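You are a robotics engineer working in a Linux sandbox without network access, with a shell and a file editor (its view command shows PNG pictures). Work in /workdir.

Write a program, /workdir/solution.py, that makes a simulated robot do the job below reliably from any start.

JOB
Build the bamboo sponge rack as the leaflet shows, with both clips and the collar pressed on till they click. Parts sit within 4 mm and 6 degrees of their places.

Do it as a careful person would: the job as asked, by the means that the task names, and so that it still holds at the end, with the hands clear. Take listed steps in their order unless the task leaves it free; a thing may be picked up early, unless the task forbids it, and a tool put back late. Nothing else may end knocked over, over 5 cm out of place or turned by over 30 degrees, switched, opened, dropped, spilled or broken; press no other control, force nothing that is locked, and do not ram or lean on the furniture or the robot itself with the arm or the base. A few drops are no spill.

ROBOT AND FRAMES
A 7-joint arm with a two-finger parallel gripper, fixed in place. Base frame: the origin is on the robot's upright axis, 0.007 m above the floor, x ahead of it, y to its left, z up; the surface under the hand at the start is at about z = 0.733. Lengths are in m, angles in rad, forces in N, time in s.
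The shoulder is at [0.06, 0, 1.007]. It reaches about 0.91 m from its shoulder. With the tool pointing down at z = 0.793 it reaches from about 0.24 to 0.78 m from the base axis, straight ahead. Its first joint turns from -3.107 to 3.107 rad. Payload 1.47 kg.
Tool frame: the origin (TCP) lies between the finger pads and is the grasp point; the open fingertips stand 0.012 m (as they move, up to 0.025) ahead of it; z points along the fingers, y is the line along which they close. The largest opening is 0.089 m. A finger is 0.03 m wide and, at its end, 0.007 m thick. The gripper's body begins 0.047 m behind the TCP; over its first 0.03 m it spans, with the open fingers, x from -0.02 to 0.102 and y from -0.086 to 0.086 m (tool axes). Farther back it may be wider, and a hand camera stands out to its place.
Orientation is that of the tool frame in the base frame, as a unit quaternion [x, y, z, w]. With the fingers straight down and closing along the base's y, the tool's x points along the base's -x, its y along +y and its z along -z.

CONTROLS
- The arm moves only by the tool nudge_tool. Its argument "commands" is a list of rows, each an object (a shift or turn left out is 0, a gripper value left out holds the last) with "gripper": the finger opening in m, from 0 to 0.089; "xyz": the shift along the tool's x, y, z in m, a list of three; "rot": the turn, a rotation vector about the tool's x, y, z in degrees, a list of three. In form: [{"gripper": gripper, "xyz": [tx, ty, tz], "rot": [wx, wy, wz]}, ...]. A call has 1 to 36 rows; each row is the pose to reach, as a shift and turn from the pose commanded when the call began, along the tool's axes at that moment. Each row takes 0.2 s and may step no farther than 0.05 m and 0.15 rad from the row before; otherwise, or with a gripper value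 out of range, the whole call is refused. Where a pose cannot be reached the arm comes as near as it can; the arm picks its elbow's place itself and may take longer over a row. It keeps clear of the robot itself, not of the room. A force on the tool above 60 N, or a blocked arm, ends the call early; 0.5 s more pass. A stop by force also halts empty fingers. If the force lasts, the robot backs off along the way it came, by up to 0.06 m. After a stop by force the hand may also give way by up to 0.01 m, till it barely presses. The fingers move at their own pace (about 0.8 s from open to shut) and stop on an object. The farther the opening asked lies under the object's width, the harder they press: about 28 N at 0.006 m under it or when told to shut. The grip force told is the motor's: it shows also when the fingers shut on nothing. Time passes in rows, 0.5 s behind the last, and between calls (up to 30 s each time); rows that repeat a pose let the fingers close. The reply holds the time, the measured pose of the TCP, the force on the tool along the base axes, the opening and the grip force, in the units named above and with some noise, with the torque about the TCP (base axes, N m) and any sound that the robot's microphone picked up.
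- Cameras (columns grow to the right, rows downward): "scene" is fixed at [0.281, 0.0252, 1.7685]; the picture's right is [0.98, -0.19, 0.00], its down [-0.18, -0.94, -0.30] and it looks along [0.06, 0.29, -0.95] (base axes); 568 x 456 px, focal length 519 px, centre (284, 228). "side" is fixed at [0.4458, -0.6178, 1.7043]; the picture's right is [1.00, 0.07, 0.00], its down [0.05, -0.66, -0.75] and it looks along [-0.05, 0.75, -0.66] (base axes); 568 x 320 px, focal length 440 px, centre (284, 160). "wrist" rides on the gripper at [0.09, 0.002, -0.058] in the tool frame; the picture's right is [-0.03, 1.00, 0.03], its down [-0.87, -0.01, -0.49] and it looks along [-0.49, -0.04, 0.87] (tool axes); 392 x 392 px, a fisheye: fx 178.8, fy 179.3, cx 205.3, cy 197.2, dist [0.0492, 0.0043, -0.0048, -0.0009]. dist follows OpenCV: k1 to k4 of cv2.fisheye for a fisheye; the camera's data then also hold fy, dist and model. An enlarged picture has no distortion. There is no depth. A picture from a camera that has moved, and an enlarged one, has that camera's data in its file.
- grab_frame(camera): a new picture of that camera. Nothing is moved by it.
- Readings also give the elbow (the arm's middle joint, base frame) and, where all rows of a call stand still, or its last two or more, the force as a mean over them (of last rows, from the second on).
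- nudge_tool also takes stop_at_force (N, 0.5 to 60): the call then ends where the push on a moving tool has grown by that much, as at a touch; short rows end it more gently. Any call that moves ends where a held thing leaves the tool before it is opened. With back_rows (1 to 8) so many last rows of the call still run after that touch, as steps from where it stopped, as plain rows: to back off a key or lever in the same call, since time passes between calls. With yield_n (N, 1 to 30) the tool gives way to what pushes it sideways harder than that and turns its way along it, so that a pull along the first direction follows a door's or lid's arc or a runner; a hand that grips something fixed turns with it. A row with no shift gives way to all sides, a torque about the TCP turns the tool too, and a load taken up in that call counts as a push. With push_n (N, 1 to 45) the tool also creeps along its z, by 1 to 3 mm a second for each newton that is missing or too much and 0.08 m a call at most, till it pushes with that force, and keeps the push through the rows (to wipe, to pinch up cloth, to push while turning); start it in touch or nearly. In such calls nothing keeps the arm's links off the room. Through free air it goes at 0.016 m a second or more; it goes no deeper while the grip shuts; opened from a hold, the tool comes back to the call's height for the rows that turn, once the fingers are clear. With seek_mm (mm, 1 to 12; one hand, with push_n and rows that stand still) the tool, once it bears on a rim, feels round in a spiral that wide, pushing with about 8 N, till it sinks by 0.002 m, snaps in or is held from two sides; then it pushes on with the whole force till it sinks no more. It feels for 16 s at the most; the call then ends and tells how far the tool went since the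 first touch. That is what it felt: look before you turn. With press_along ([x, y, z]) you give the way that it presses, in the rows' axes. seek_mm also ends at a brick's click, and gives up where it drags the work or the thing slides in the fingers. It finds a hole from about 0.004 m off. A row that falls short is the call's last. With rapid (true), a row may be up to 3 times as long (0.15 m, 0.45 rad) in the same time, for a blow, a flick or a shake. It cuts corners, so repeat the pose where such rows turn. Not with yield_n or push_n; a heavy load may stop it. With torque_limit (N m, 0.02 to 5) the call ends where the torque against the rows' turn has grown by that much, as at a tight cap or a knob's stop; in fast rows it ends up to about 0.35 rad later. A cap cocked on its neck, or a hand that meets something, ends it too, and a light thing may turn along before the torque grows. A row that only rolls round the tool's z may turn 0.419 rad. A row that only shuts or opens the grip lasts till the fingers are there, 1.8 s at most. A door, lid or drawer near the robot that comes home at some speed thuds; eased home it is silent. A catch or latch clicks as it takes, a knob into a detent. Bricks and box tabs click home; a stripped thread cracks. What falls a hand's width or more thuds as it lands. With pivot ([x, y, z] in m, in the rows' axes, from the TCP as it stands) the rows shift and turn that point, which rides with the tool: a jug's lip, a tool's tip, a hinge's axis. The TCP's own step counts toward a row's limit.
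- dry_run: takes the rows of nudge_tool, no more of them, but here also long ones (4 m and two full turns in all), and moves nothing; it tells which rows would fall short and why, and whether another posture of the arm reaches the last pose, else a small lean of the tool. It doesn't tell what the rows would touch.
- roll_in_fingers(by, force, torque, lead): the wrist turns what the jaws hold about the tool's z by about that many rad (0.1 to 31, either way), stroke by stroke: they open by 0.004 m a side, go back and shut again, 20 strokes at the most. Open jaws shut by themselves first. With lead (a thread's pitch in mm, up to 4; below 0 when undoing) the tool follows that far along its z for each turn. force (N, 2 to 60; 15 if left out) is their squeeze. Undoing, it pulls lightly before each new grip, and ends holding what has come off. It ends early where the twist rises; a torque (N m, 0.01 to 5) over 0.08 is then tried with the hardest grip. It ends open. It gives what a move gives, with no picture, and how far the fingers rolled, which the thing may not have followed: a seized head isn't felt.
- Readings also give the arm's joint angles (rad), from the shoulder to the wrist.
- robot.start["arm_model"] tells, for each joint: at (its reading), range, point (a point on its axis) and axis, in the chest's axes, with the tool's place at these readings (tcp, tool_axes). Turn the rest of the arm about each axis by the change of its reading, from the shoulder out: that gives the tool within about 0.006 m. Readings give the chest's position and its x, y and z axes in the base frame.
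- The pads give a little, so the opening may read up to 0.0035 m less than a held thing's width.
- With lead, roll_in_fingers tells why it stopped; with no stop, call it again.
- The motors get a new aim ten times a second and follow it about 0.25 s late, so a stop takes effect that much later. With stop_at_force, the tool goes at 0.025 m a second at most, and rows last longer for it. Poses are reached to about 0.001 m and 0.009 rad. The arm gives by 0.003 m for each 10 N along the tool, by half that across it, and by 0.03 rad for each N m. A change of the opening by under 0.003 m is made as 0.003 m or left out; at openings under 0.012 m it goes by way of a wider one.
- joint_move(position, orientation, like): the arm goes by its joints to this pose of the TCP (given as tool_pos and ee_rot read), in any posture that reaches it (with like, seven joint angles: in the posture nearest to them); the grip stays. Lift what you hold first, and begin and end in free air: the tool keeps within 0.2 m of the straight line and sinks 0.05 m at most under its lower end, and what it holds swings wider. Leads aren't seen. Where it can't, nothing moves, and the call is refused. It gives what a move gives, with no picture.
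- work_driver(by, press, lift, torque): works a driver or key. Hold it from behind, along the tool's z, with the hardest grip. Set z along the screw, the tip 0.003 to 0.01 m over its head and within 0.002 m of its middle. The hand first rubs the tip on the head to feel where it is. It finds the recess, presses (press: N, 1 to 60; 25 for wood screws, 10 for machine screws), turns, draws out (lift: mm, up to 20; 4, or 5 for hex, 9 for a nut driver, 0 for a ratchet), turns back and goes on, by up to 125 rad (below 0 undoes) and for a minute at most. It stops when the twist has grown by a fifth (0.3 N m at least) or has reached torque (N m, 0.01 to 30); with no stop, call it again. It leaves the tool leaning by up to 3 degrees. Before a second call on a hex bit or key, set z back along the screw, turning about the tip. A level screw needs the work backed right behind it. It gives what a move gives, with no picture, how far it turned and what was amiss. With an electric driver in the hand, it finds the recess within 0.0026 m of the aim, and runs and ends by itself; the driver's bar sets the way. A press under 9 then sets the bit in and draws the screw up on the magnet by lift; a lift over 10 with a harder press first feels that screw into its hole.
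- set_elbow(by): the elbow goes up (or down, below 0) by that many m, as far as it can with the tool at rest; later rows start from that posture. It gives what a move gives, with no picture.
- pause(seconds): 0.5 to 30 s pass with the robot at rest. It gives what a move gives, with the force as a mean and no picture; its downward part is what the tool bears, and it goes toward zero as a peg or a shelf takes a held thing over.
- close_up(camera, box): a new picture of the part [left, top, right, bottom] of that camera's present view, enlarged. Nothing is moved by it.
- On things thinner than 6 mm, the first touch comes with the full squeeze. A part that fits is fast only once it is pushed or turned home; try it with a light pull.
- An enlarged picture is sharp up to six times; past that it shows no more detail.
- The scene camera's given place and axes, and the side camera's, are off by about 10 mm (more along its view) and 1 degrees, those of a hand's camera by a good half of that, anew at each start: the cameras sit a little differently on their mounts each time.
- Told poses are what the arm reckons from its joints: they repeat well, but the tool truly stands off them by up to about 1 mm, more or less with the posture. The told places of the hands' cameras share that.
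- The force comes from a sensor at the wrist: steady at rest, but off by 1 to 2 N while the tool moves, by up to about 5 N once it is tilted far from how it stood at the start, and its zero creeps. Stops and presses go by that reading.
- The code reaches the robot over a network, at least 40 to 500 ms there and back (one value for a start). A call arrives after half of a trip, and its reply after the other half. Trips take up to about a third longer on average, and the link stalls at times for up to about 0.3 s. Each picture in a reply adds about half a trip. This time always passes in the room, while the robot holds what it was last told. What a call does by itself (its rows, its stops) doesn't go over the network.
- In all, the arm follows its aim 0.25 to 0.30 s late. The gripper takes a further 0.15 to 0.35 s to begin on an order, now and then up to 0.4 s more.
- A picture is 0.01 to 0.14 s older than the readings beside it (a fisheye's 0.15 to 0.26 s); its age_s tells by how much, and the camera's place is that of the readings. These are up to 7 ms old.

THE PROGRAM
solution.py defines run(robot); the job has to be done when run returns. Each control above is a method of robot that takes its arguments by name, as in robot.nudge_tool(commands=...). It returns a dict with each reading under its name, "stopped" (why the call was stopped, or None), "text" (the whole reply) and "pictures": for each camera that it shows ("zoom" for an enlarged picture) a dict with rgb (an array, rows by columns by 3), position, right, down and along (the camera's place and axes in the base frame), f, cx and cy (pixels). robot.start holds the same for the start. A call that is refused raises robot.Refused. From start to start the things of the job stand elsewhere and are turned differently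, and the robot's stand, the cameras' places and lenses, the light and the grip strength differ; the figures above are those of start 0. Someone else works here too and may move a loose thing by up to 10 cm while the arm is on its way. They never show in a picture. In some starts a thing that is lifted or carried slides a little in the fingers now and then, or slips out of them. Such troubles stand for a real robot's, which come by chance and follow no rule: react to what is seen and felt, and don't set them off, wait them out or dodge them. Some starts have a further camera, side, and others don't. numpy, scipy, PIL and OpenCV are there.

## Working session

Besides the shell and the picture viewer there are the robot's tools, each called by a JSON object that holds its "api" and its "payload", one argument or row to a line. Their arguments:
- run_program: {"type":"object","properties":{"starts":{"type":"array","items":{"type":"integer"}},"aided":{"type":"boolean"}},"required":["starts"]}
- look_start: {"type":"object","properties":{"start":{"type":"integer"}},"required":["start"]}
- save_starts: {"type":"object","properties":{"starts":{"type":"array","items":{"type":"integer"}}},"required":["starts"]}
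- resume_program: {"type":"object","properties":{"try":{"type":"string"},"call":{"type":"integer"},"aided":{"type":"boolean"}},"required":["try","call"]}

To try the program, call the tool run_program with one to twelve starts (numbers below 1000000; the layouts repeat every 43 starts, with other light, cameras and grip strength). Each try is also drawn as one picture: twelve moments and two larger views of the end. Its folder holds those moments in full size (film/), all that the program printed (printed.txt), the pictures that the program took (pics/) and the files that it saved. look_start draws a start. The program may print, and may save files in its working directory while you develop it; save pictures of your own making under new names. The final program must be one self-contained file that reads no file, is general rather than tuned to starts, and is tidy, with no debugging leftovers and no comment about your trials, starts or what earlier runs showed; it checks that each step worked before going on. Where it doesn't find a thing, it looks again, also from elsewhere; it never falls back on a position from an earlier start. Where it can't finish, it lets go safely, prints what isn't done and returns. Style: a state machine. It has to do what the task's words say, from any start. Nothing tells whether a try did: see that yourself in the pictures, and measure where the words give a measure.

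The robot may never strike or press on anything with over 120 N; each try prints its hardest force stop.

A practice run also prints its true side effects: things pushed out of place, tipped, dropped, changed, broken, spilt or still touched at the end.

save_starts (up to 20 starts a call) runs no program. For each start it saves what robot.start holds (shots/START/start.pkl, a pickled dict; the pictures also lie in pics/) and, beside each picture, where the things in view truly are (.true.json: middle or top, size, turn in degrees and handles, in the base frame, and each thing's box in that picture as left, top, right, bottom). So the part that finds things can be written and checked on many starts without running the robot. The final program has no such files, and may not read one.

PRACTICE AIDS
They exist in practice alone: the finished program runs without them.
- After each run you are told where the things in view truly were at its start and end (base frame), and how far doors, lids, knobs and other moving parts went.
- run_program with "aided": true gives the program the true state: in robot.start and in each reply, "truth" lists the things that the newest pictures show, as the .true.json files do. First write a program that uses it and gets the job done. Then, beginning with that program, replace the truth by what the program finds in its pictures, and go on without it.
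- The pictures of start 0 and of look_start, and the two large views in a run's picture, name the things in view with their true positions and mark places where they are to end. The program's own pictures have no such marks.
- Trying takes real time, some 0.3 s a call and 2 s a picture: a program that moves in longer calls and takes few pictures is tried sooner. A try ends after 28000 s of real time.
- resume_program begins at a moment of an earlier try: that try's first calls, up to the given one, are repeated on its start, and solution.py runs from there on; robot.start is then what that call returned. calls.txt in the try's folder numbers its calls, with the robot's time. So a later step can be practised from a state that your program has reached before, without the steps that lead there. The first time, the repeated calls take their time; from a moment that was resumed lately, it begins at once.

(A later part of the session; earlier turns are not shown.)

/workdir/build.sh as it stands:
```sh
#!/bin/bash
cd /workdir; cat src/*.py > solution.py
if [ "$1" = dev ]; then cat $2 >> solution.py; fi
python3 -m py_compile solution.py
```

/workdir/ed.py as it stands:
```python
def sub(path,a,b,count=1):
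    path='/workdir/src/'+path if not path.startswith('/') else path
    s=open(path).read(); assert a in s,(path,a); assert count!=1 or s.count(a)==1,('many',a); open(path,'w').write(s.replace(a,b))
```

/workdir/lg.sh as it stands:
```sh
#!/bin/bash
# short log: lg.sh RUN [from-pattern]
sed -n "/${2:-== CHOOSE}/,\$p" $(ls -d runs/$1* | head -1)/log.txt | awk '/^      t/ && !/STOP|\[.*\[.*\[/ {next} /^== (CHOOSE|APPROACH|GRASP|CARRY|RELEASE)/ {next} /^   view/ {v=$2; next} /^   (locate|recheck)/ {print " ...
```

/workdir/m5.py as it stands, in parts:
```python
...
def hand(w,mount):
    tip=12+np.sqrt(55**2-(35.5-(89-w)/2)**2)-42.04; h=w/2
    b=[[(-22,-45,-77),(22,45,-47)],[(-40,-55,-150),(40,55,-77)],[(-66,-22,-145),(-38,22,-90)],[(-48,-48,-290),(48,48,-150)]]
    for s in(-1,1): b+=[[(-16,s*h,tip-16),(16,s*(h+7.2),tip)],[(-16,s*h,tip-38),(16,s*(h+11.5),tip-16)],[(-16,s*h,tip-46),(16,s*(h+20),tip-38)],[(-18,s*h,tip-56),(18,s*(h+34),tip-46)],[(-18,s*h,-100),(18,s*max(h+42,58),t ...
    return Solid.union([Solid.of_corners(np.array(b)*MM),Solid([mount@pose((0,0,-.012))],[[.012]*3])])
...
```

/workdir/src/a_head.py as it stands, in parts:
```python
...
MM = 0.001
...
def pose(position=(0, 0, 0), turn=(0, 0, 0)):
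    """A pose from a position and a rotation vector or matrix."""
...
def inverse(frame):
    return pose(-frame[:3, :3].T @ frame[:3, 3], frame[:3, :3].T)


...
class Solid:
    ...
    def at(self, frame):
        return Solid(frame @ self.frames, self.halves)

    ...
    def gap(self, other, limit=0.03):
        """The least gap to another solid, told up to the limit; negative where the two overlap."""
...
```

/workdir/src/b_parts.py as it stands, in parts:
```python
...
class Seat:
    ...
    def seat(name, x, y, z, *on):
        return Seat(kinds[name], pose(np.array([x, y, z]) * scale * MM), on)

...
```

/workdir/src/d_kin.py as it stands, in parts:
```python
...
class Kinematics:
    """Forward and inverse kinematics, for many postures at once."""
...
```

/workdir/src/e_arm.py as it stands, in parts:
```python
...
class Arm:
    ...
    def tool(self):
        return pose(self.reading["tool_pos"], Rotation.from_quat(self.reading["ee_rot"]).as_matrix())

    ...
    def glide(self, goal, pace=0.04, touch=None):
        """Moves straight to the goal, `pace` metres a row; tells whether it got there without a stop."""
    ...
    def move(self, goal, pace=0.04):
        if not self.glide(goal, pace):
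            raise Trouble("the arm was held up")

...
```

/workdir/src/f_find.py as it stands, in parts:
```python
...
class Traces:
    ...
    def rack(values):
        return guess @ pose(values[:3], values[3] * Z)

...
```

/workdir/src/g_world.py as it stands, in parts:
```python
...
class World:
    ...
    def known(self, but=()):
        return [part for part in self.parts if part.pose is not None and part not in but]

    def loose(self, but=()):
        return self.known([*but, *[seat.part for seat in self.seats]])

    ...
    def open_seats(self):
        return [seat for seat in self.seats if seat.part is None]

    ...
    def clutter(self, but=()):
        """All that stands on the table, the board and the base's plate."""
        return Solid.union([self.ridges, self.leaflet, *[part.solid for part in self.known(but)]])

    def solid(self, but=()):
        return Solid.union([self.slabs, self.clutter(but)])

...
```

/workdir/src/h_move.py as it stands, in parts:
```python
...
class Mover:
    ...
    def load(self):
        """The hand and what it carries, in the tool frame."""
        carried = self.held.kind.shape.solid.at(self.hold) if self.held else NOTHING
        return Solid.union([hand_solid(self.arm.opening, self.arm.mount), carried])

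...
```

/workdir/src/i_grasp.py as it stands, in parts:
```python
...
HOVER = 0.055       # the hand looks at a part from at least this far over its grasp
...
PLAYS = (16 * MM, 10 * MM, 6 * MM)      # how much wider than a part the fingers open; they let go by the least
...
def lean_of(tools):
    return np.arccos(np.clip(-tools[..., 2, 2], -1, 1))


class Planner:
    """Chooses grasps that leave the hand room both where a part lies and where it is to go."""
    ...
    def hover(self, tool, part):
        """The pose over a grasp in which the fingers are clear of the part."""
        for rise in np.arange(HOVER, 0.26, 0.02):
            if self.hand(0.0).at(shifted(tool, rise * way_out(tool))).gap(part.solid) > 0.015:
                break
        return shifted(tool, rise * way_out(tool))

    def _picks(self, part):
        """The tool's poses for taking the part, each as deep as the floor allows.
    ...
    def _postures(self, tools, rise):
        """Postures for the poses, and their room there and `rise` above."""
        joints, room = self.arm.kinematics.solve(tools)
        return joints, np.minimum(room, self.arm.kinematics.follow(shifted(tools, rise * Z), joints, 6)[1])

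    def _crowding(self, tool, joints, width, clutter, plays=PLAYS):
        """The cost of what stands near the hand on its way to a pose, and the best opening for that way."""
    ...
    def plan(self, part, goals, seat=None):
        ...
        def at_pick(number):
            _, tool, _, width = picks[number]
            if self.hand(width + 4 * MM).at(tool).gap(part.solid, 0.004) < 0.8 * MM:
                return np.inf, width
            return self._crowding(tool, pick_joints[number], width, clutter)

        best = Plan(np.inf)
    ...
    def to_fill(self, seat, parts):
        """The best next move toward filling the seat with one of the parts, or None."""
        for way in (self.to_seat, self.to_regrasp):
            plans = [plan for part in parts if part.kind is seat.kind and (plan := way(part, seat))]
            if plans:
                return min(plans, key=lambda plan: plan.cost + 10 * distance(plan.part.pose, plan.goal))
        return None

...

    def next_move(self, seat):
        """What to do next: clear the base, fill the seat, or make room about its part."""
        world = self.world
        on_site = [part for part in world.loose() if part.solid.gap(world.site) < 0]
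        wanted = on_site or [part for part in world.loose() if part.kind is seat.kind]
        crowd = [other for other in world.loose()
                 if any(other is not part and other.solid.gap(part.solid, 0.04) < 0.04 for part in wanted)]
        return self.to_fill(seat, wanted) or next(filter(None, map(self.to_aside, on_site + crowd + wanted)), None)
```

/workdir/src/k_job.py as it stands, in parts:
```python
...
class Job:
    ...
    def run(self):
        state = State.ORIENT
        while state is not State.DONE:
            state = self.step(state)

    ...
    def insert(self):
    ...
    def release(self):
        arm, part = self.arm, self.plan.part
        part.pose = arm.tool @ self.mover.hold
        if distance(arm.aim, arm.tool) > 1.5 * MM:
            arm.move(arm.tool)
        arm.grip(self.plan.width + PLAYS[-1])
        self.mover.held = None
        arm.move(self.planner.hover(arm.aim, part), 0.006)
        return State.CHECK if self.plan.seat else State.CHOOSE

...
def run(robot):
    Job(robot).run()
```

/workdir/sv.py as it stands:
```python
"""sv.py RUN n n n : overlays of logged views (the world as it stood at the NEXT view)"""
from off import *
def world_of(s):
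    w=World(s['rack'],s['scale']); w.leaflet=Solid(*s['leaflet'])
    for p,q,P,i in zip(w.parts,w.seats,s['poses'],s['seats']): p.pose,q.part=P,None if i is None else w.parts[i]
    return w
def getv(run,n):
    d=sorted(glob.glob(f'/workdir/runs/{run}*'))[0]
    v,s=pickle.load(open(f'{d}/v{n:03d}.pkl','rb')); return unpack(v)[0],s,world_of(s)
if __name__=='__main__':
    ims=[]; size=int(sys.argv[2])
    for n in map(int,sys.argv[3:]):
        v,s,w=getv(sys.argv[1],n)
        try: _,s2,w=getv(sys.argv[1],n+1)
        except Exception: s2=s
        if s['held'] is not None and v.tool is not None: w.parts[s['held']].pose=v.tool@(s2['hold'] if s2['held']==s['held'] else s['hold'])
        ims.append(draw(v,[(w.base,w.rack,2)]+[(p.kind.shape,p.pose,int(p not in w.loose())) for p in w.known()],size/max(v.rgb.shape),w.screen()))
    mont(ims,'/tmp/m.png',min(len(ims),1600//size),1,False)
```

```bash
cd /workdir && n=$(grep -n "PLAN cloth rail" runs/023_start2/log.txt | head -1 | cut -d: -f1); sed -n "$n,\$p" runs/023_start2/log.txt | awk '/PLAN/{print} /== GRASP/{g=1} /TROUBLE|== CARRY/{g=0} g&&/  t /{print}' | sed 's/  */ /g' | cut -c1-150 | head -26; grep -n "MOVED" runs/023_start2/log.txt | cut -c1-150; python3 sv.py 023_start2 520 109 125 141
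```

```text
 PLAN cloth rail seat 6 cost 4.4 from [-339.8 65.1 6. ] to [-39.8 54.9 128.6] w 11 open 27 lean [30. 31.4] tcp [ 9.1 0. 24.8]
 t 728.5 at [-342.5 74.3 76.1] F [ 0.7 -0.1 0.7] w 27.2 
 t 732.9 at [-342.8 73.8 30.8] F [0.9 0. 1. ] w 27.2 
 t 735.3 at [-341.7 73.8 31.2] F [ 2.2 -2.8 1.1] w 23.1 
 PLAN cloth rail seat 6 cost 5.3 from [-339.7 65.1 5.9] to [-39.8 54.9 128.6] w 11 open 27 lean [30. 31.4] tcp [ 9.1 0. 24.9]
 t 806.1 at [-343. 74.2 76.1] F [ 0.9 -0.2 0.6] w 26.0 
 t 810.5 at [-342.9 74.2 31.3] F [ 0.8 -0.3 0.6] w 26.0 
 t 812.7 at [-342.4 74.3 31.4] F [ 1.5 -3. 1.6] w 23.1 
 PLAN cloth rail seat 6 cost 5.1 from [-339.9 65.1 5.8] to [-39.8 54.9 128.6] w 11 open 27 lean [15. 16.4] tcp [-42.4 0. 22.4]
 t 883.1 at [-342.9 22.6 74.2] F [ 0.8 -0.1 0.8] w 26.0 
 t 887.3 at [-343.1 22.6 29. ] F [ 0.9 -0.4 0.9] w 26.0 
 t 889.5 at [-343.2 22.6 29.1] F [ 0.8 -0.4 1.2] w 11.2 
 t 891.5 at [-343.8 23. 60. ] F [0.8 0. 1.1] w 0.0 STOP stopped in row 8: the held thing left the tool 
 t 892.8 at [-343.7 22.7 59.6] F [ 0.8 -0.2 0.6] w 0.0 
 PLAN cloth rail seat 6 cost 6.1 from [-337.6 62.6 6.4] to [-39.8 54.9 128.6] w 11 open 27 lean [15. 16.2] tcp [-5.1 -0. 22.7]
 PLAN cloth rail seat 6 cost 8.5 from [-342.7 62.3 5.7] to [-39.8 54.9 128.6] w 11 open 27 lean [30. 30.9] tcp [ 9.2 -0. 27.9]
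 t 997.4 at [-343.2 72.2 79.6] F [ 0.7 -0.1 1. ] w 26.9 
 t 1001.8 at [-343.3 72.2 34.2] F [ 1. -0.3 0.8] w 26.9 
 t 1003.7 at [-342.8 72.3 34.3] F [ 1.8 -0.7 1.2] w 23.1 
 PLAN cloth rail seat 6 cost 4.4 from [-337.3 61.5 7.9] to [-39.8 54.9 128.6] w 11 open 27 lean [15. 15.3] tcp [-42. 0. 24.4]
 PLAN cloth rail seat 6 cost 5.8 from [-342.9 63.1 5.5] to [-39.8 54.9 128.6] w 11 open 27 lean [15. 16.] tcp [-42.3 0. 23. ]
 t 1124.2 at [-343.6 21.5 73.8] F [0.6 0.3 1.1] w 26.0 
 t 1128.5 at [-343.8 22.2 29.2] F [0.7 0. 1.2] w 26.0 
 t 1130.7 at [-343.8 22.2 29.3] F [0.7 0.1 0.9] w 11.2 
 t 1133.3 at [-344.1 21.4 59.2] F [0.6 0.1 0. ] w 11.2 
 PLAN rail clip seat 7 cost 0.3 from [251. -75.3 7.6] to [-119. 54.9 143.5] w 44 open 60 lean [0. 0.] tcp [-0. -0. 18.5]
```

View /tmp/m.png

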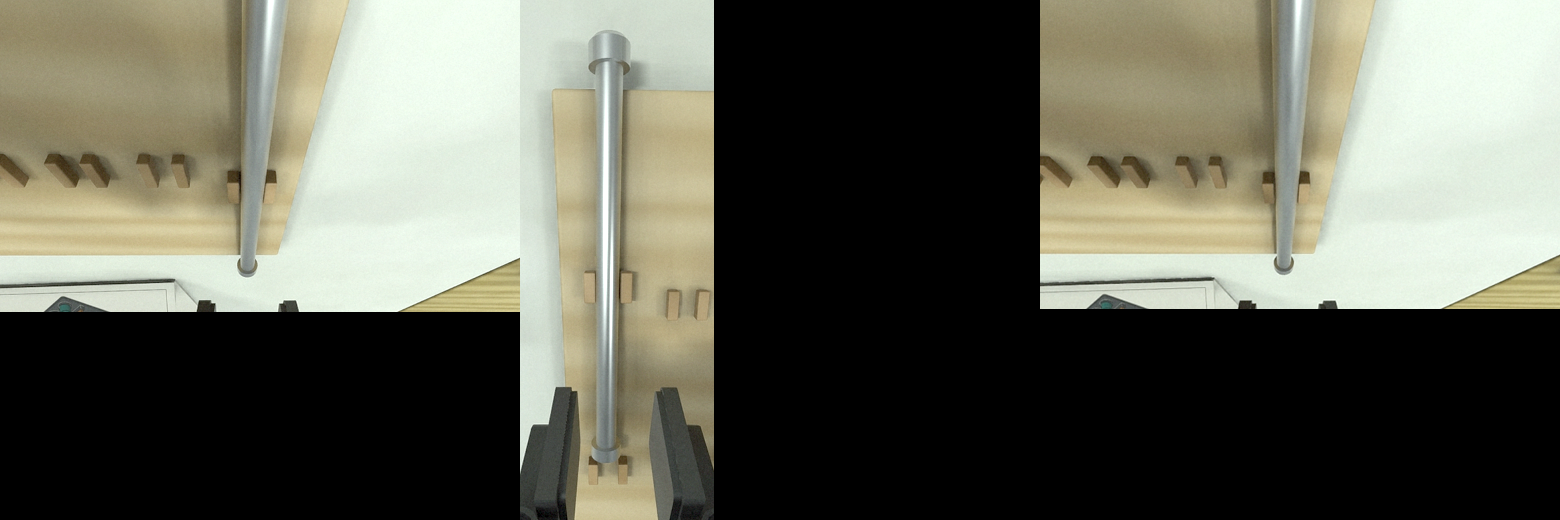

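```bash
cd /workdir && python3 - <<'E'
from ed import sub
sub('i_grasp.py','''            if self.hand(width + 4 * MM).at(tool).gap(part.solid, 0.004) < 0.8 * MM:
                return np.inf, width
            return self._crowding(tool, pick_joints[number], width, clutter)
''','''            shut = self.hand(width).at(tool).gap(clutter, 0.005)
            if shut < 0 or self.hand(width + 4 * MM).at(tool).gap(part.solid, 0.004) < 0.8 * MM:
                return np.inf, width
            cost, opening = self._crowding(tool, pick_joints[number], width, clutter)
            return cost + 3 * (1 - shut / 0.005) ** 2, opening
''')
E
./build.sh; grep -n "def gap" -A14 src/a_head.py | head -24; echo; awk '/^== /{b=""} {b=b"\n"$0} /TROUBLE/{if (b ~ /RELEASE/) print b}' runs/023_start11/log.txt | sed 's/  */ /g' | cut -c1-200; echo; ./lg.sh 023_start17 CHOOSE | grep "PLAN slat\|DROPPED\|TROUBLE\|sits" | cut -c1-110 | head -30 | uniq
```

```text
132:    def gap(self, other, limit=0.03):
133-        """The least gap to another solid, told up to the limit; negative where the two overlap."""
134-        spans = [solid.frames[:, :3, :3] * solid.halves[:, None] for solid in (self, other)]
135-        apart = self.frames[:, None, :3, 3] - other.frames[:, :3, 3]
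136-        rough = np.abs(apart) - np.abs(spans[0]).sum(2)[:, None] - np.abs(spans[1]).sum(2)
137-        i, j = np.nonzero(rough.max(2) < limit)
138-        own, others = self.frames[i, :3, :3].transpose(0, 2, 1), other.frames[j, :3, :3].transpose(0, 2, 1)
139-        crossed = np.cross(own[:, :, None], others[:, None]).reshape(-1, 9, 3)
140-        axes = np.concatenate([own, others, unit(crossed + 1e-9)], 1)
141-        extents = np.abs(axes @ np.concatenate([spans[0][i], spans[1][j]], 2)).sum(2)
142-        return float((np.abs(axes @ apart[i, j, :, None])[..., 0] - extents).max(1).min(initial=limit))
143-
144-    def cloud(self, step):
145-        """Points all over the boxes' faces."""
146-        out = []


== RELEASE real 495 sim 387.5
 t 389.3 at [-312.3 -108.2 73.9] F [-0.3 0.2 0.1] w 41.2 
 t 393.5 at [-311.1 -110.5 170.7] F [-0.2 0.3 -0.3] w 41.2 ['out of reach, approached as far as the arm can: row 18 (row 18: the arm is stretched; short by 0.007 m and 0.0 rad)']
 t 394.6 at [-311.1 -110.5 170.8] F [-0.3 0.1 -0.3] w 41.2 
 TROUBLE

== RELEASE real 624 sim 497.8
 t 500.1 at [ 39.8 55.1 155.6] F [-0.4 0.3 0.1] w 14.8 
 t 502.2 at [ 39.2 53. 187.6] F [-0.2 0.4 -0.3] w 14.8 ['out of reach, approached as far as the arm can: row 7 (row 7: the arm is stretched; short by 0.007 m and 0.0 rad)']
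 t 503.3 at [ 39.1 53.1 188.1] F [-0.2 0.3 -0.1] w 14.8 
 TROUBLE

 DROPPED
 TROUBLE
 sits True
 DROPPED
 TROUBLE
 sits True
 PLAN slat seat 2 cost 0.3 from [-307.4 9.5 11.] to [-40.9 17.2 56.5] w 9 open 25 lean [0. 0.2] tcp [-0.1 0. 2
 sits True
 PLAN slat seat 3 cost 1.3 from [-267.2 9.5 11.] to [-40.9 -9.6 56.5] w 9 open 25 lean [0.2 0.2] tcp [-0.1 0. 
 sits True
 PLAN slat seat 4 cost 1.3 from [-226.9 9.3 11.2] to [-40.9 -36.4 56.5] w 9 open 25 lean [0.2 0.1] tcp [-0. 0.
 sits True
 PLAN slat seat 5 cost 3.7 from [-186.6 9.3 11.] to [-40.9 -63.1 56.5] w 9 open 19 lean [0.2 0.1] tcp [-0. -0.
 DROPPED
 TROUBLE
 PLAN slat seat None cost 7.3 from [-191.1 -48.4 11.5] to [229.6 -76.5 98.5] w 21 open 37 lean [45.1 48.9] tcp
 PLAN slat seat 5 cost 14.7 from [229.3 -76.4 98.4] to [-40.9 -63.1 56.5] w 9 open 25 lean [60. 30.1] tcp [-10
 TROUBLE
 PLAN slat seat None cost 3.1 from [206.7 28.6 13.1] to [-200.9 -95.7 4.3] w 21 open 37 lean [15.1 10.] tcp [1
 PLAN slat seat None cost 8.7 from [-200.9 -95.7 3.6] to [-287. -114.8 98.5] w 21 open 37 lean [60. 29.7] tcp 
 PLAN slat seat 5 cost 17.5 from [-287.2 -114.5 98.4] to [-40.9 -63.1 56.5] w 9 open 25 lean [30. 59.9] tcp [-
 sits True
```

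```bash
cd /workdir && sed -n '/real 342 sim 241.1/,/TROUBLE/p' runs/023_start2/log.txt | sed 's/  */ /g' | cut -c1-150;  grep -B14 "real 342 sim 241.1" runs/023_start2/log.txt | sed 's/  */ /g' | cut -c1-150; python3 sv.py 023_start2 520 32 34; python3 -c "
import cv2,numpy as np
a=cv2.imread('/tmp/m.png'); b=cv2.imread('runs/023_start17/film/11_2498s.png'); b=cv2.resize(b,None,fx=520/b.shape[1],fy=520/b.shape[1])
h=max(a.shape[0],b.shape[0]); cv2.imwrite('/tmp/m.png',np.hstack([np.pad(x,((0,h-x.shape[0]),(0,0),(0,0))) for x in (a,b)]))"
```

```text
== INSERT real 342 sim 241.1
 view 34 wrist (784, 742)
 TROUBLE
 recheck brush holder sure 0.66 n 416 moved [ 0.1 -0. -0.3][-0. 0. -0.]
 recheck scourer holder sure 0.62 n 227 moved [-0. 0.1 -0.9][0.1 0.1 0. ]
 view 32 wrist (784, 644)
 recheck end panel sure 0.83 n 179 moved [-0.5 0.3 0.5][-0.1 -0. -0.2]
== GRASP real 325 sim 223.8
 t 228.3 at [ 16.7 70.5 198.7] F [-0.2 0.5 0.5] w 24.8 
 t 232.7 at [ 16.7 68.8 153.4] F [-0.3 0.4 0.4] w 24.8 
 t 234.8 at [ 16.6 68.8 153.5] F [-0.3 0.4 0.3] w 9.2 
 t 237.4 at [ 16.4 68.3 183.6] F [-0.1 0.1 -0.3] w 9.2 
== CARRY real 333 sim 237.4
 t 239.9 at [-118.3 50.3 180.1] F [ 1.8 -1.4 -0.1] w 10.0 
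 t 241.1 at [-118.3 50.3 180. ] F [ 1.9 -1.5 -0.2] w 10.0 
 view 33 scene (456, 568)
 board [0.51, 0.17, 0.15, 0.2, 0.51, 0.15, 0.18] 
== INSERT real 342 sim 241.1
```

View /tmp/m.png

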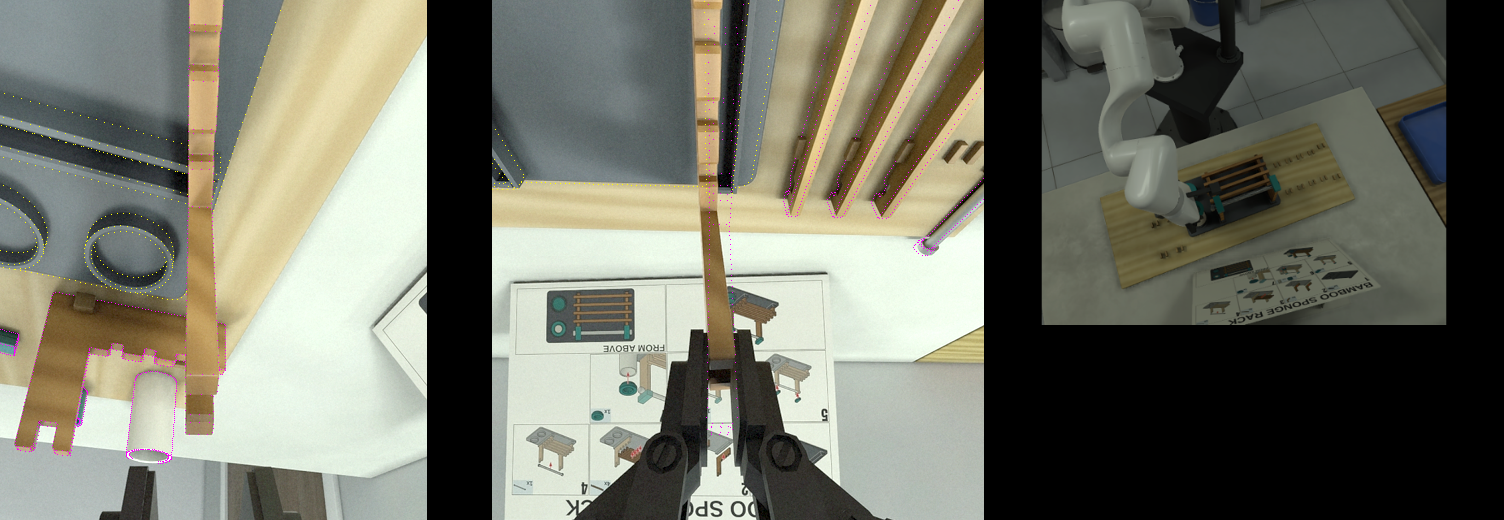

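```bash
cd /workdir && for f in runs/0{19,2}*/log.txt; do awk -v f=$f '/PLAN/{ if (p) print f, p, o; p=""; o=""} /PLAN slat/ && ($0 ~ / (9[0-9]|10[0-9])\.[0-9 ]\]/) {p=$0} /^== /{s=$2} /TROUBLE/{o=o" T:"s} /DROPPED/{o=o" drop"} /sits/{o=o" "$2} END{if (p) print f,p,o}' $f; done | sed 's/  */ /g; s/runs.//; s/.log.txt//; s/PLAN slat seat//; s/w [0-9]* open [0-9]*//' | cut -c1-175; n=$(grep -n "PLAN slat seat None cost 7.3" runs/023_start17/log.txt | cut -d: -f1); sed -n "$n,\$p" runs/023_start17/log.txt | sed -n '/SET_DOWN/,/TROUBLE/p' | head -24 | grep -v "view\|follow"| sed 's/  */ /g' | cut -c1-140
```

```text
019_start16  None cost 6.9 from [-408. 47.8 -6.8] to [-227.9 -109.2 97.7] /37 lean [45. 45.2] tcp [-12.6 -25.4 0. ] 
019_start16  4 cost 6.3 from [-228.1 -109. 98.5] to [-40.6 -36.1 56. ] /19 lean [45. 44.9] tcp [-12.6 0. 14.5] T:APPROACH T:SURVEY
019_start16  4 cost 7.7 from [-228.9 -110. 97.9] to [-40.6 -36.1 56. ] /19 lean [45. 45.] tcp [-39.1 -0. 14.5] T:APPROACH
019_start16  4 cost 7.3 from [-228.9 -110. 98. ] to [-40.6 -36.1 56. ] /19 lean [45. 45.] tcp [-12.6 -0. 14.5] T:APPROACH
019_start16  4 cost 11.3 from [-228.9 -110. 97.9] to [-40.6 -36.1 56. ] /19 lean [45. 45.] tcp [-43.6 -0. 14.5] T:APPROACH
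019_start16  4 cost 7.2 from [-228.9 -110. 97.9] to [-40.6 -36.1 56. ] /19 lean [45. 45.] tcp [-12.6 -0. 14.5] T:APPROACH
019_start16  4 cost 9.9 from [-228.9 -110. 98. ] to [-40.6 -36.1 56. ] /19 lean [45. 45.] tcp [-50.6 0. 14.5] T:APPROACH
019_start16  4 cost 8.1 from [-228.9 -110. 98. ] to [-40.6 -36.1 56. ] /19 lean [45. 45.] tcp [-24.6 0. 14.5] T:APPROACH
022_start16  None cost 6.3 from [255.8 -57. 5.4] to [-228. -114. 97.8]  lean [45. 45.1] tcp [98.9 14.7 0. ] 
022_start16  4 cost 13.3 from [-227.7 -114.4 98.4] to [-40.6 -36.1 56.1]  lean [45. 45.1] tcp [110.2 -0. 19. ] True True
022_start16  None cost 6.8 from [-408.1 47.8 -6.7] to [-228. -114. 97.8]  lean [45. 45.1] tcp [-13.4 -25.3 0. ] 
022_start16  5 cost 14.5 from [-227.6 -114.4 98.4] to [-40.6 -62.7 56.1]  lean [30. 60.3] tcp [-111. -0. 15.] False T:INSERT T:CARRY
022_start3  None cost 6.8 from [-140.4 83.4 17.7] to [-223.9 -112. 96. ]  lean [30.9 50.5] tcp [ 96. -14.7 -0. ] 
022_start3  5 cost 14.7 from [-224.5 -111.7 96.7] to [-39.8 -61.6 55. ]  lean [30. 60.2] tcp [109.5 0. 14.9] True True
022_start6  None cost 5.5 from [-186.7 -40.5 46.6] to [-268.3 -119.3 102.3]  lean [15.1 53.2] tcp [-11.3 -15.2 -0. ] 
022_start6  5 cost 13.6 from [-268. -118.9 103.7] to [-42.4 -65.6 58.6]  lean [45. 44.9] tcp [-114.1 0. 19.3] True True
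023_start11  None cost 6.4 from [-266.1 7. 11.9] to [-226.6 -113.3 97.1]  lean [45. 45.2] tcp [-13.4 18.2 -0. ] 
023_start11  5 cost 15.7 from [-226.8 -113.5 97. ] to [-40.3 -62.3 55.7]  lean [45. 44.8] tcp [-109.6 -0. 19. ] False False False True True
023_start16  None cost 6.8 from [-406.5 47.6 -6.7] to [-227.1 -113.6 97.4]  lean [45. 45.1] tcp [-13.4 -25.3 -0. ] T:GRASP
023_start16  None cost 6.8 from [255.2 -55.5 4.8] to [-170.4 -113.6 97.4]  lean [60. 29.9] tcp [101.6 17.5 -0. ] 
023_start16  4 cost 13.3 from [-170.5 -113.7 97.5] to [-40.4 -36. 55.8]  lean [45. 45.] tcp [109.8 -0. 19. ] True True
023_start16  None cost 7.2 from [-439.2 111.5 -6.9] to [-227.1 -113.6 97.4]  lean [60. 30.1] tcp [-16.4 -23. -0. ] 
023_start16  5 cost 14.6 from [-226.9 -114. 98. ] to [-40.4 -62.5 55.8]  lean [30. 60.1] tcp [-110.7 0. 15. ] T:CARRY
023_start16  None cost 2.4 from [-231.3 -111.1 97.7] to [255.5 -56.8 97.4]  lean [15. 14.9] tcp [76.8 4.9 -0. ] 
023_start16  5 cost 14.2 from [255.6 -56.5 97.7] to [-40.4 -62.5 55.8]  lean [45. 44.9] tcp [109.8 0. 19. ] True True
023_start17  None cost 7.3 from [-191.1 -48.4 11.5] to [229.6 -76.5 98.5]  lean [45.1 48.9] tcp [-69.2 -24. 0. ] 
023_start17  5 cost 14.7 from [229.3 -76.4 98.4] to [-40.9 -63.1 56.5]  lean [60. 30.1] tcp [-108. -0. 22.] T:APPROACH
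023_start17  None cost 8.7 from [-200.9 -95.7 3.6] to [-287. -114.8 98.5]  lean [60. 29.7] tcp [-102.7 23.3 0. ] 
023_start17  5 cost 17.5 from [-287.2 -114.5 98.4] to [-40.9 -63.1 56.5]  lean [30. 59.9] tcp [-111.6 0. 15.2] True True
== SET_DOWN real 782 sim 696.3
 hold sure [0.82] n 160 change [ 0.1 -0. 1. ][-0.3 0.3 0.5]
 t 700.2 at [ 234.4 -100.5 174.6] F [ 1.1 0.4 -0.7] w 21.1 
 t 703.1 at [ 234.3 -100.5 168.3] F [1.1 0.2 0. ] w 21.1 STOP stopped in row 12: touch 
 t 704.2 at [ 234.3 -100.6 168.3] F [ 1. 0.3 -0.5] w 21.1 
== RELEASE real 791 sim 704.2
 t 706.1 at [ 234.3 -100.6 168.3] F [ 1.2 0.1 -0.5] w 27.3 
 t 709.7 at [ 234.2 -101.1 243. ] F [ 1.3 0.3 -0.8] w 27.3 
== CHOOSE real 795 sim 709.7
 PLAN slat seat 5 cost 14.7 from [229.3 -76.4 98.4] to [-40.9 -63.1 56.5] w 9 open 25 lean [60. 30.1] tcp [-108. -0. 22.]
== APPROACH real 796 sim 709.7
 t 712.1 at [ 234.1 -101.1 242.8] F [ 1.1 0.3 -0.7] w 24.2 
 t 714.7 at [251.6 -72.4 261.3] F [0.7 0.1 0. ] w 24.2 
 t 715.8 at [251.4 -72.3 261.1] F [ 0.7 0.1 -0.4] w 24.2 
 board [0.49, 0.49, 0.23, 0.22, 0.23, 0.47, 0.26] 
 recheck brush holder sure 0.91 n 168 moved [-0. 0. 0.][ 0. 0. -0.]
 recheck scourer holder sure 0.81 n 125 moved [-0. 0. 0.][-0. 0. -0.]
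 recheck slat sure 0.09 n 78 moved [-0.5 -0.2 -0.5][ 0. -0. 0.4]
 TROUBLE
```

```bash
cd /workdir && cat > pl.py <<'E'
"""setup(run, view n) -> world, planner"""
from sv import *
import types,time
def setup(run,n):
    v,s,w=getv(run,n); st=pickle.load(open(f"/workdir/shots/{min(int(run.split('start')[1]),19)}/start.pkl",'rb'))
    arm=types.SimpleNamespace(kinematics=Kinematics(st),mount=s['mount']); return w,Planner(arm,w),s
E
cat > /tmp/sl.py <<'E'
import sys; sys.path.insert(0,'/workdir')
from pl import *
np.set_printoptions(precision=0,suppress=True,legacy='1.25')
w,P,s=setup('023_start16',85); part=w.parts[s['plan'][1]]; seat=w.seats[5]; cl=w.clutter(but=[part])
for p in P._picks(part):
    t=inverse(p.hold)[:3,3]*1e3
    if p.width<.01 and abs(t[0])<45 and abs(np.degrees(lean_of(p.tool))-45)<2 and 10<t[2]<16:
        J,r=P._postures(p.tool[None],HOVER)
        o=[t,round(p.cost,1),round(r[0],2),round(1e3*P.hand(p.width+4*MM).at(p.tool).gap(part.solid,.004),1),round(P._crowding(p.tool,J[0],p.width,cl)[0],1)]
        for like in part.kind.likes:
            T=w.rack@seat.place@like@inverse(p.hold); J,r=P._postures(T[None],HOVER)
            o+=['|',round(r[0],2),round(P._crowding(T,J[0],p.width,cl,PLAYS[-1:])[0],1),[(q.kind.name,round(1e3*g)) for q in w.known([part]) if (g:=P.hand(p.width+6*MM).at(T).gap(q.solid))<.007]]
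        print(*o)
E
python3 /tmp/sl.py
```

```text
(no output)
```

```bash
cd /workdir && sed -i 's/abs(t\[0\])<45 and abs(np.degrees(lean_of(p.tool))-45)<2 and 10<t\[2\]<16/abs(t[0])<40 and abs(np.degrees(lean_of(p.tool))-45)<2 and 10<t[2]<21/' /tmp/sl.py; python3 /tmp/sl.py | head -20
```

```text
[-13.  -0.  19.] 1.2 0.67 1.8 0.0 | 1.31 inf [('slat', -4)] | 1.11 inf [('slat', -4)]
[-20.  -0.  19.] 2.0 0.68 2.0 0.0 | 1.29 inf [('slat', -4)] | 1.11 inf [('slat', -4)]
[-25.  -0.  19.] 2.9 0.68 2.0 0.0 | 1.28 inf [('slat', -4)] | 1.12 inf [('slat', -4)]
[-27.  -0.  19.] 4.4 0.68 2.0 0.0 | 1.27 inf [('slat', -4)] | 1.12 inf [('slat', -4)]
[-13.  -0.  19.] 1.2 1.06 2.0 0.0 | 0.62 inf [('slat', -4)] | 0.72 inf [('slat', -4)]
[-20.  -0.  19.] 2.0 1.05 2.0 0.0 | 0.62 inf [('slat', -4)] | 0.72 inf [('slat', -4)]
[-25.  -0.  19.] 2.9 1.04 2.0 0.0 | 0.62 inf [('slat', -4)] | 0.71 inf [('slat', -4)]
[-27.  -0.  19.] 4.4 1.04 2.0 0.0 | 0.62 inf [('slat', -4)] | 0.71 inf [('slat', -4)]
[-32.   0.  19.] 3.6 0.69 2.0 0.0 | 1.26 inf [('slat', -4)] | 1.12 inf [('slat', -4)]
[-39.  -0.  19.] 4.3 0.7 2.0 0.0 | 1.24 inf [('slat', -4)] | 1.13 inf [('slat', -4)]
[-32.   0.  19.] 1.6 1.03 2.0 0.0 | 0.61 inf [('slat', -4)] | 0.71 inf [('slat', -4)]
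[-39.  -0.  19.] 2.3 1.02 2.0 0.0 | 0.61 inf [('slat', -4)] | 0.7 inf [('slat', -4)]
[ 6.  0. 19.] 1.6 0.65 -14.3 0.0 | 1.35 inf [('end panel', -5), ('slat', -4)] | 1.1 inf [('end panel', -5), ('slat', -4)]
[-1. -0. 19.] 2.3 0.66 -9.4 0.0 | 1.34 inf [('end panel', 2), ('slat', -4)] | 1.1 inf [('end panel', 2), ('slat', -4)]
[-6. -0. 19.] 3.2 0.66 -5.7 0.0 | 1.33 inf [('end panel', 6), ('slat', -4)] | 1.11 inf [('end panel', 6), ('slat', -4)]
[-8. -0. 19.] 4.8 0.66 -3.2 0.0 | 1.32 inf [('slat', -4)] | 1.11 inf [('slat', -4)]
[ 6.  0. 19.] 3.6 1.07 2.0 0.0 | 0.62 inf [('slat', -4)] | 0.73 inf [('slat', -4)]
[-1. -0. 19.] 4.3 1.07 2.0 0.0 | 0.62 inf [('slat', -4)] | 0.73 inf [('slat', -4)]
[-6. -0. 19.] 5.2 1.06 2.0 0.0 | 0.62 inf [('slat', -4)] | 0.72 inf [('slat', -4)]
[-8. -0. 19.] 6.8 1.06 2.0 0.0 | 0.62 inf [('slat', -4)] | 0.72 inf [('slat', -4)]
```

```bash
cd /workdir && python3 - <<'E'
from ed import sub
sub('i_grasp.py','''    def next_move(self, seat):
        """What to do next: clear the base, fill the seat, or make room about its part."""
        world = self.world
        on_site = [part for part in world.loose() if part.solid.gap(world.site) < 0]
        wanted = on_site or [part for part in world.loose() if part.kind is seat.kind]
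''','''    def next_move(self, seat):
        """What to do next: clear the base, fill the seat, or make room about its part.

        Of like parts, one that has fallen over goes in first, at the outermost seat: the hand has room to lean there.
        """
        world = self.world
        on_site = [part for part in world.loose() if part.solid.gap(world.site) < 0]
        wanted = on_site or [part for part in world.loose() if part.kind is seat.kind]
        fallen = [part for part in wanted if part.pose[2, 2] < 0.5]
        outermost = [other for other in world.open_seats() if other.kind is seat.kind][-1]
''')
sub('i_grasp.py','''        return self.to_fill(seat, wanted) or next(filter(None, map(self.to_aside, on_site + crowd + wanted)), None)
''','''        return (self.to_fill(outermost, fallen) or self.to_fill(seat, wanted)
                or next(filter(None, map(self.to_aside, on_site + crowd + wanted)), None))
''')
sub('k_job.py','arm.move(self.planner.hover(arm.aim, part), 0.006)','arm.glide(self.planner.hover(arm.aim, part), 0.006)')
E
./build.sh; grep -n "JOINT_ROOM\|range\|room" src/d_kin.py; python3 - <<'E'
import pickle,glob,numpy as np
for f in sorted(glob.glob('/workdir/runs/023_start11/state_*SURVEY*')):
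    t=float(f.split('state_')[1].split('_')[0])
    if 390<t<410 or 500<t<515: s=pickle.load(open(f,'rb'))[1]; print(t,s['joints'])
print([j['range'] for j in pickle.load(open('/workdir/shots/11/start.pkl','rb'))['arm_model']['joints']])
E
grep -h "out of reach" runs/02*/log.txt | sed 's/.*(row [0-9]*: //; s/; short.*//' | sort | uniq -c
```

```text
3:JOINT_ROOM = 0.06
12:        self.limits = np.array(model["range"])
35:        """The postures near the given ones that reach the goals, and their room to any limit (-1: no reach)."""
37:        for _ in range(rounds):
46:        room = np.minimum(joints - self.limits[:, 0], self.limits[:, 1] - joints).min(1)
47:        room = np.minimum(room, joints[:, 3] - 0.4)
48:        return joints, np.where(np.linalg.norm(miss, axis=1) < MM, room, -1)
51:        """Elbow-up postures for the goals, and their room. The elbow swivels out only to free the wrist."""
59:        joints, room = self.follow(goals, joints, 3)
60:        cramped = np.flatnonzero((room > -1) & (room < 2 * JOINT_ROOM))
63:            better = more > room[cramped]
64:            joints[cramped[better]], room[cramped[better]] = others[better], more[better]
65:        return joints, room
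397.1 [1.288 1.166 0.171 0.382 0.126 2.316 0.415]
505.4 [ 0.787  1.035 -0.024  0.501 -0.016  1.897 -0.122]
      4 the arm is stretchedTraceback (most recent call last):
  File "<stdin>", line 5, in <module>
KeyError: 'joints'
```

```bash
cd /workdir && echo '{}' > DROPS; rm -f resume.pkl STOP; timeout 570 python3 tp.py 2>&1 | cut -c1-150 | tail -22; ./build.sh dev dev_log.py
```

```text
0: slat 4.1, 11s
1: 9s
2: EARLY ASIDE clip 1.6 p10 w18, 12s
3: 9s
4: 9s
5: 9s
6: 9s
7: 9s
8: 9s
9: 10s
10: EARLY ASIDE clip 0.9 w18, 10s
11: 10s
12: 9s
13: 9s
14: 11s
15: 9s
16: EARLY ASIDE slat 8.3 L15/15 p6 w21, ASIDE slat 6.9 L45/45 w21, ASIDE slat 6.8 L45/45 w21, slat 4.4 L60/30, 14s
17: 9s
18: EARLY ASIDE slat 2.3 p6, 10s
19: slat 4.6, 12s
```

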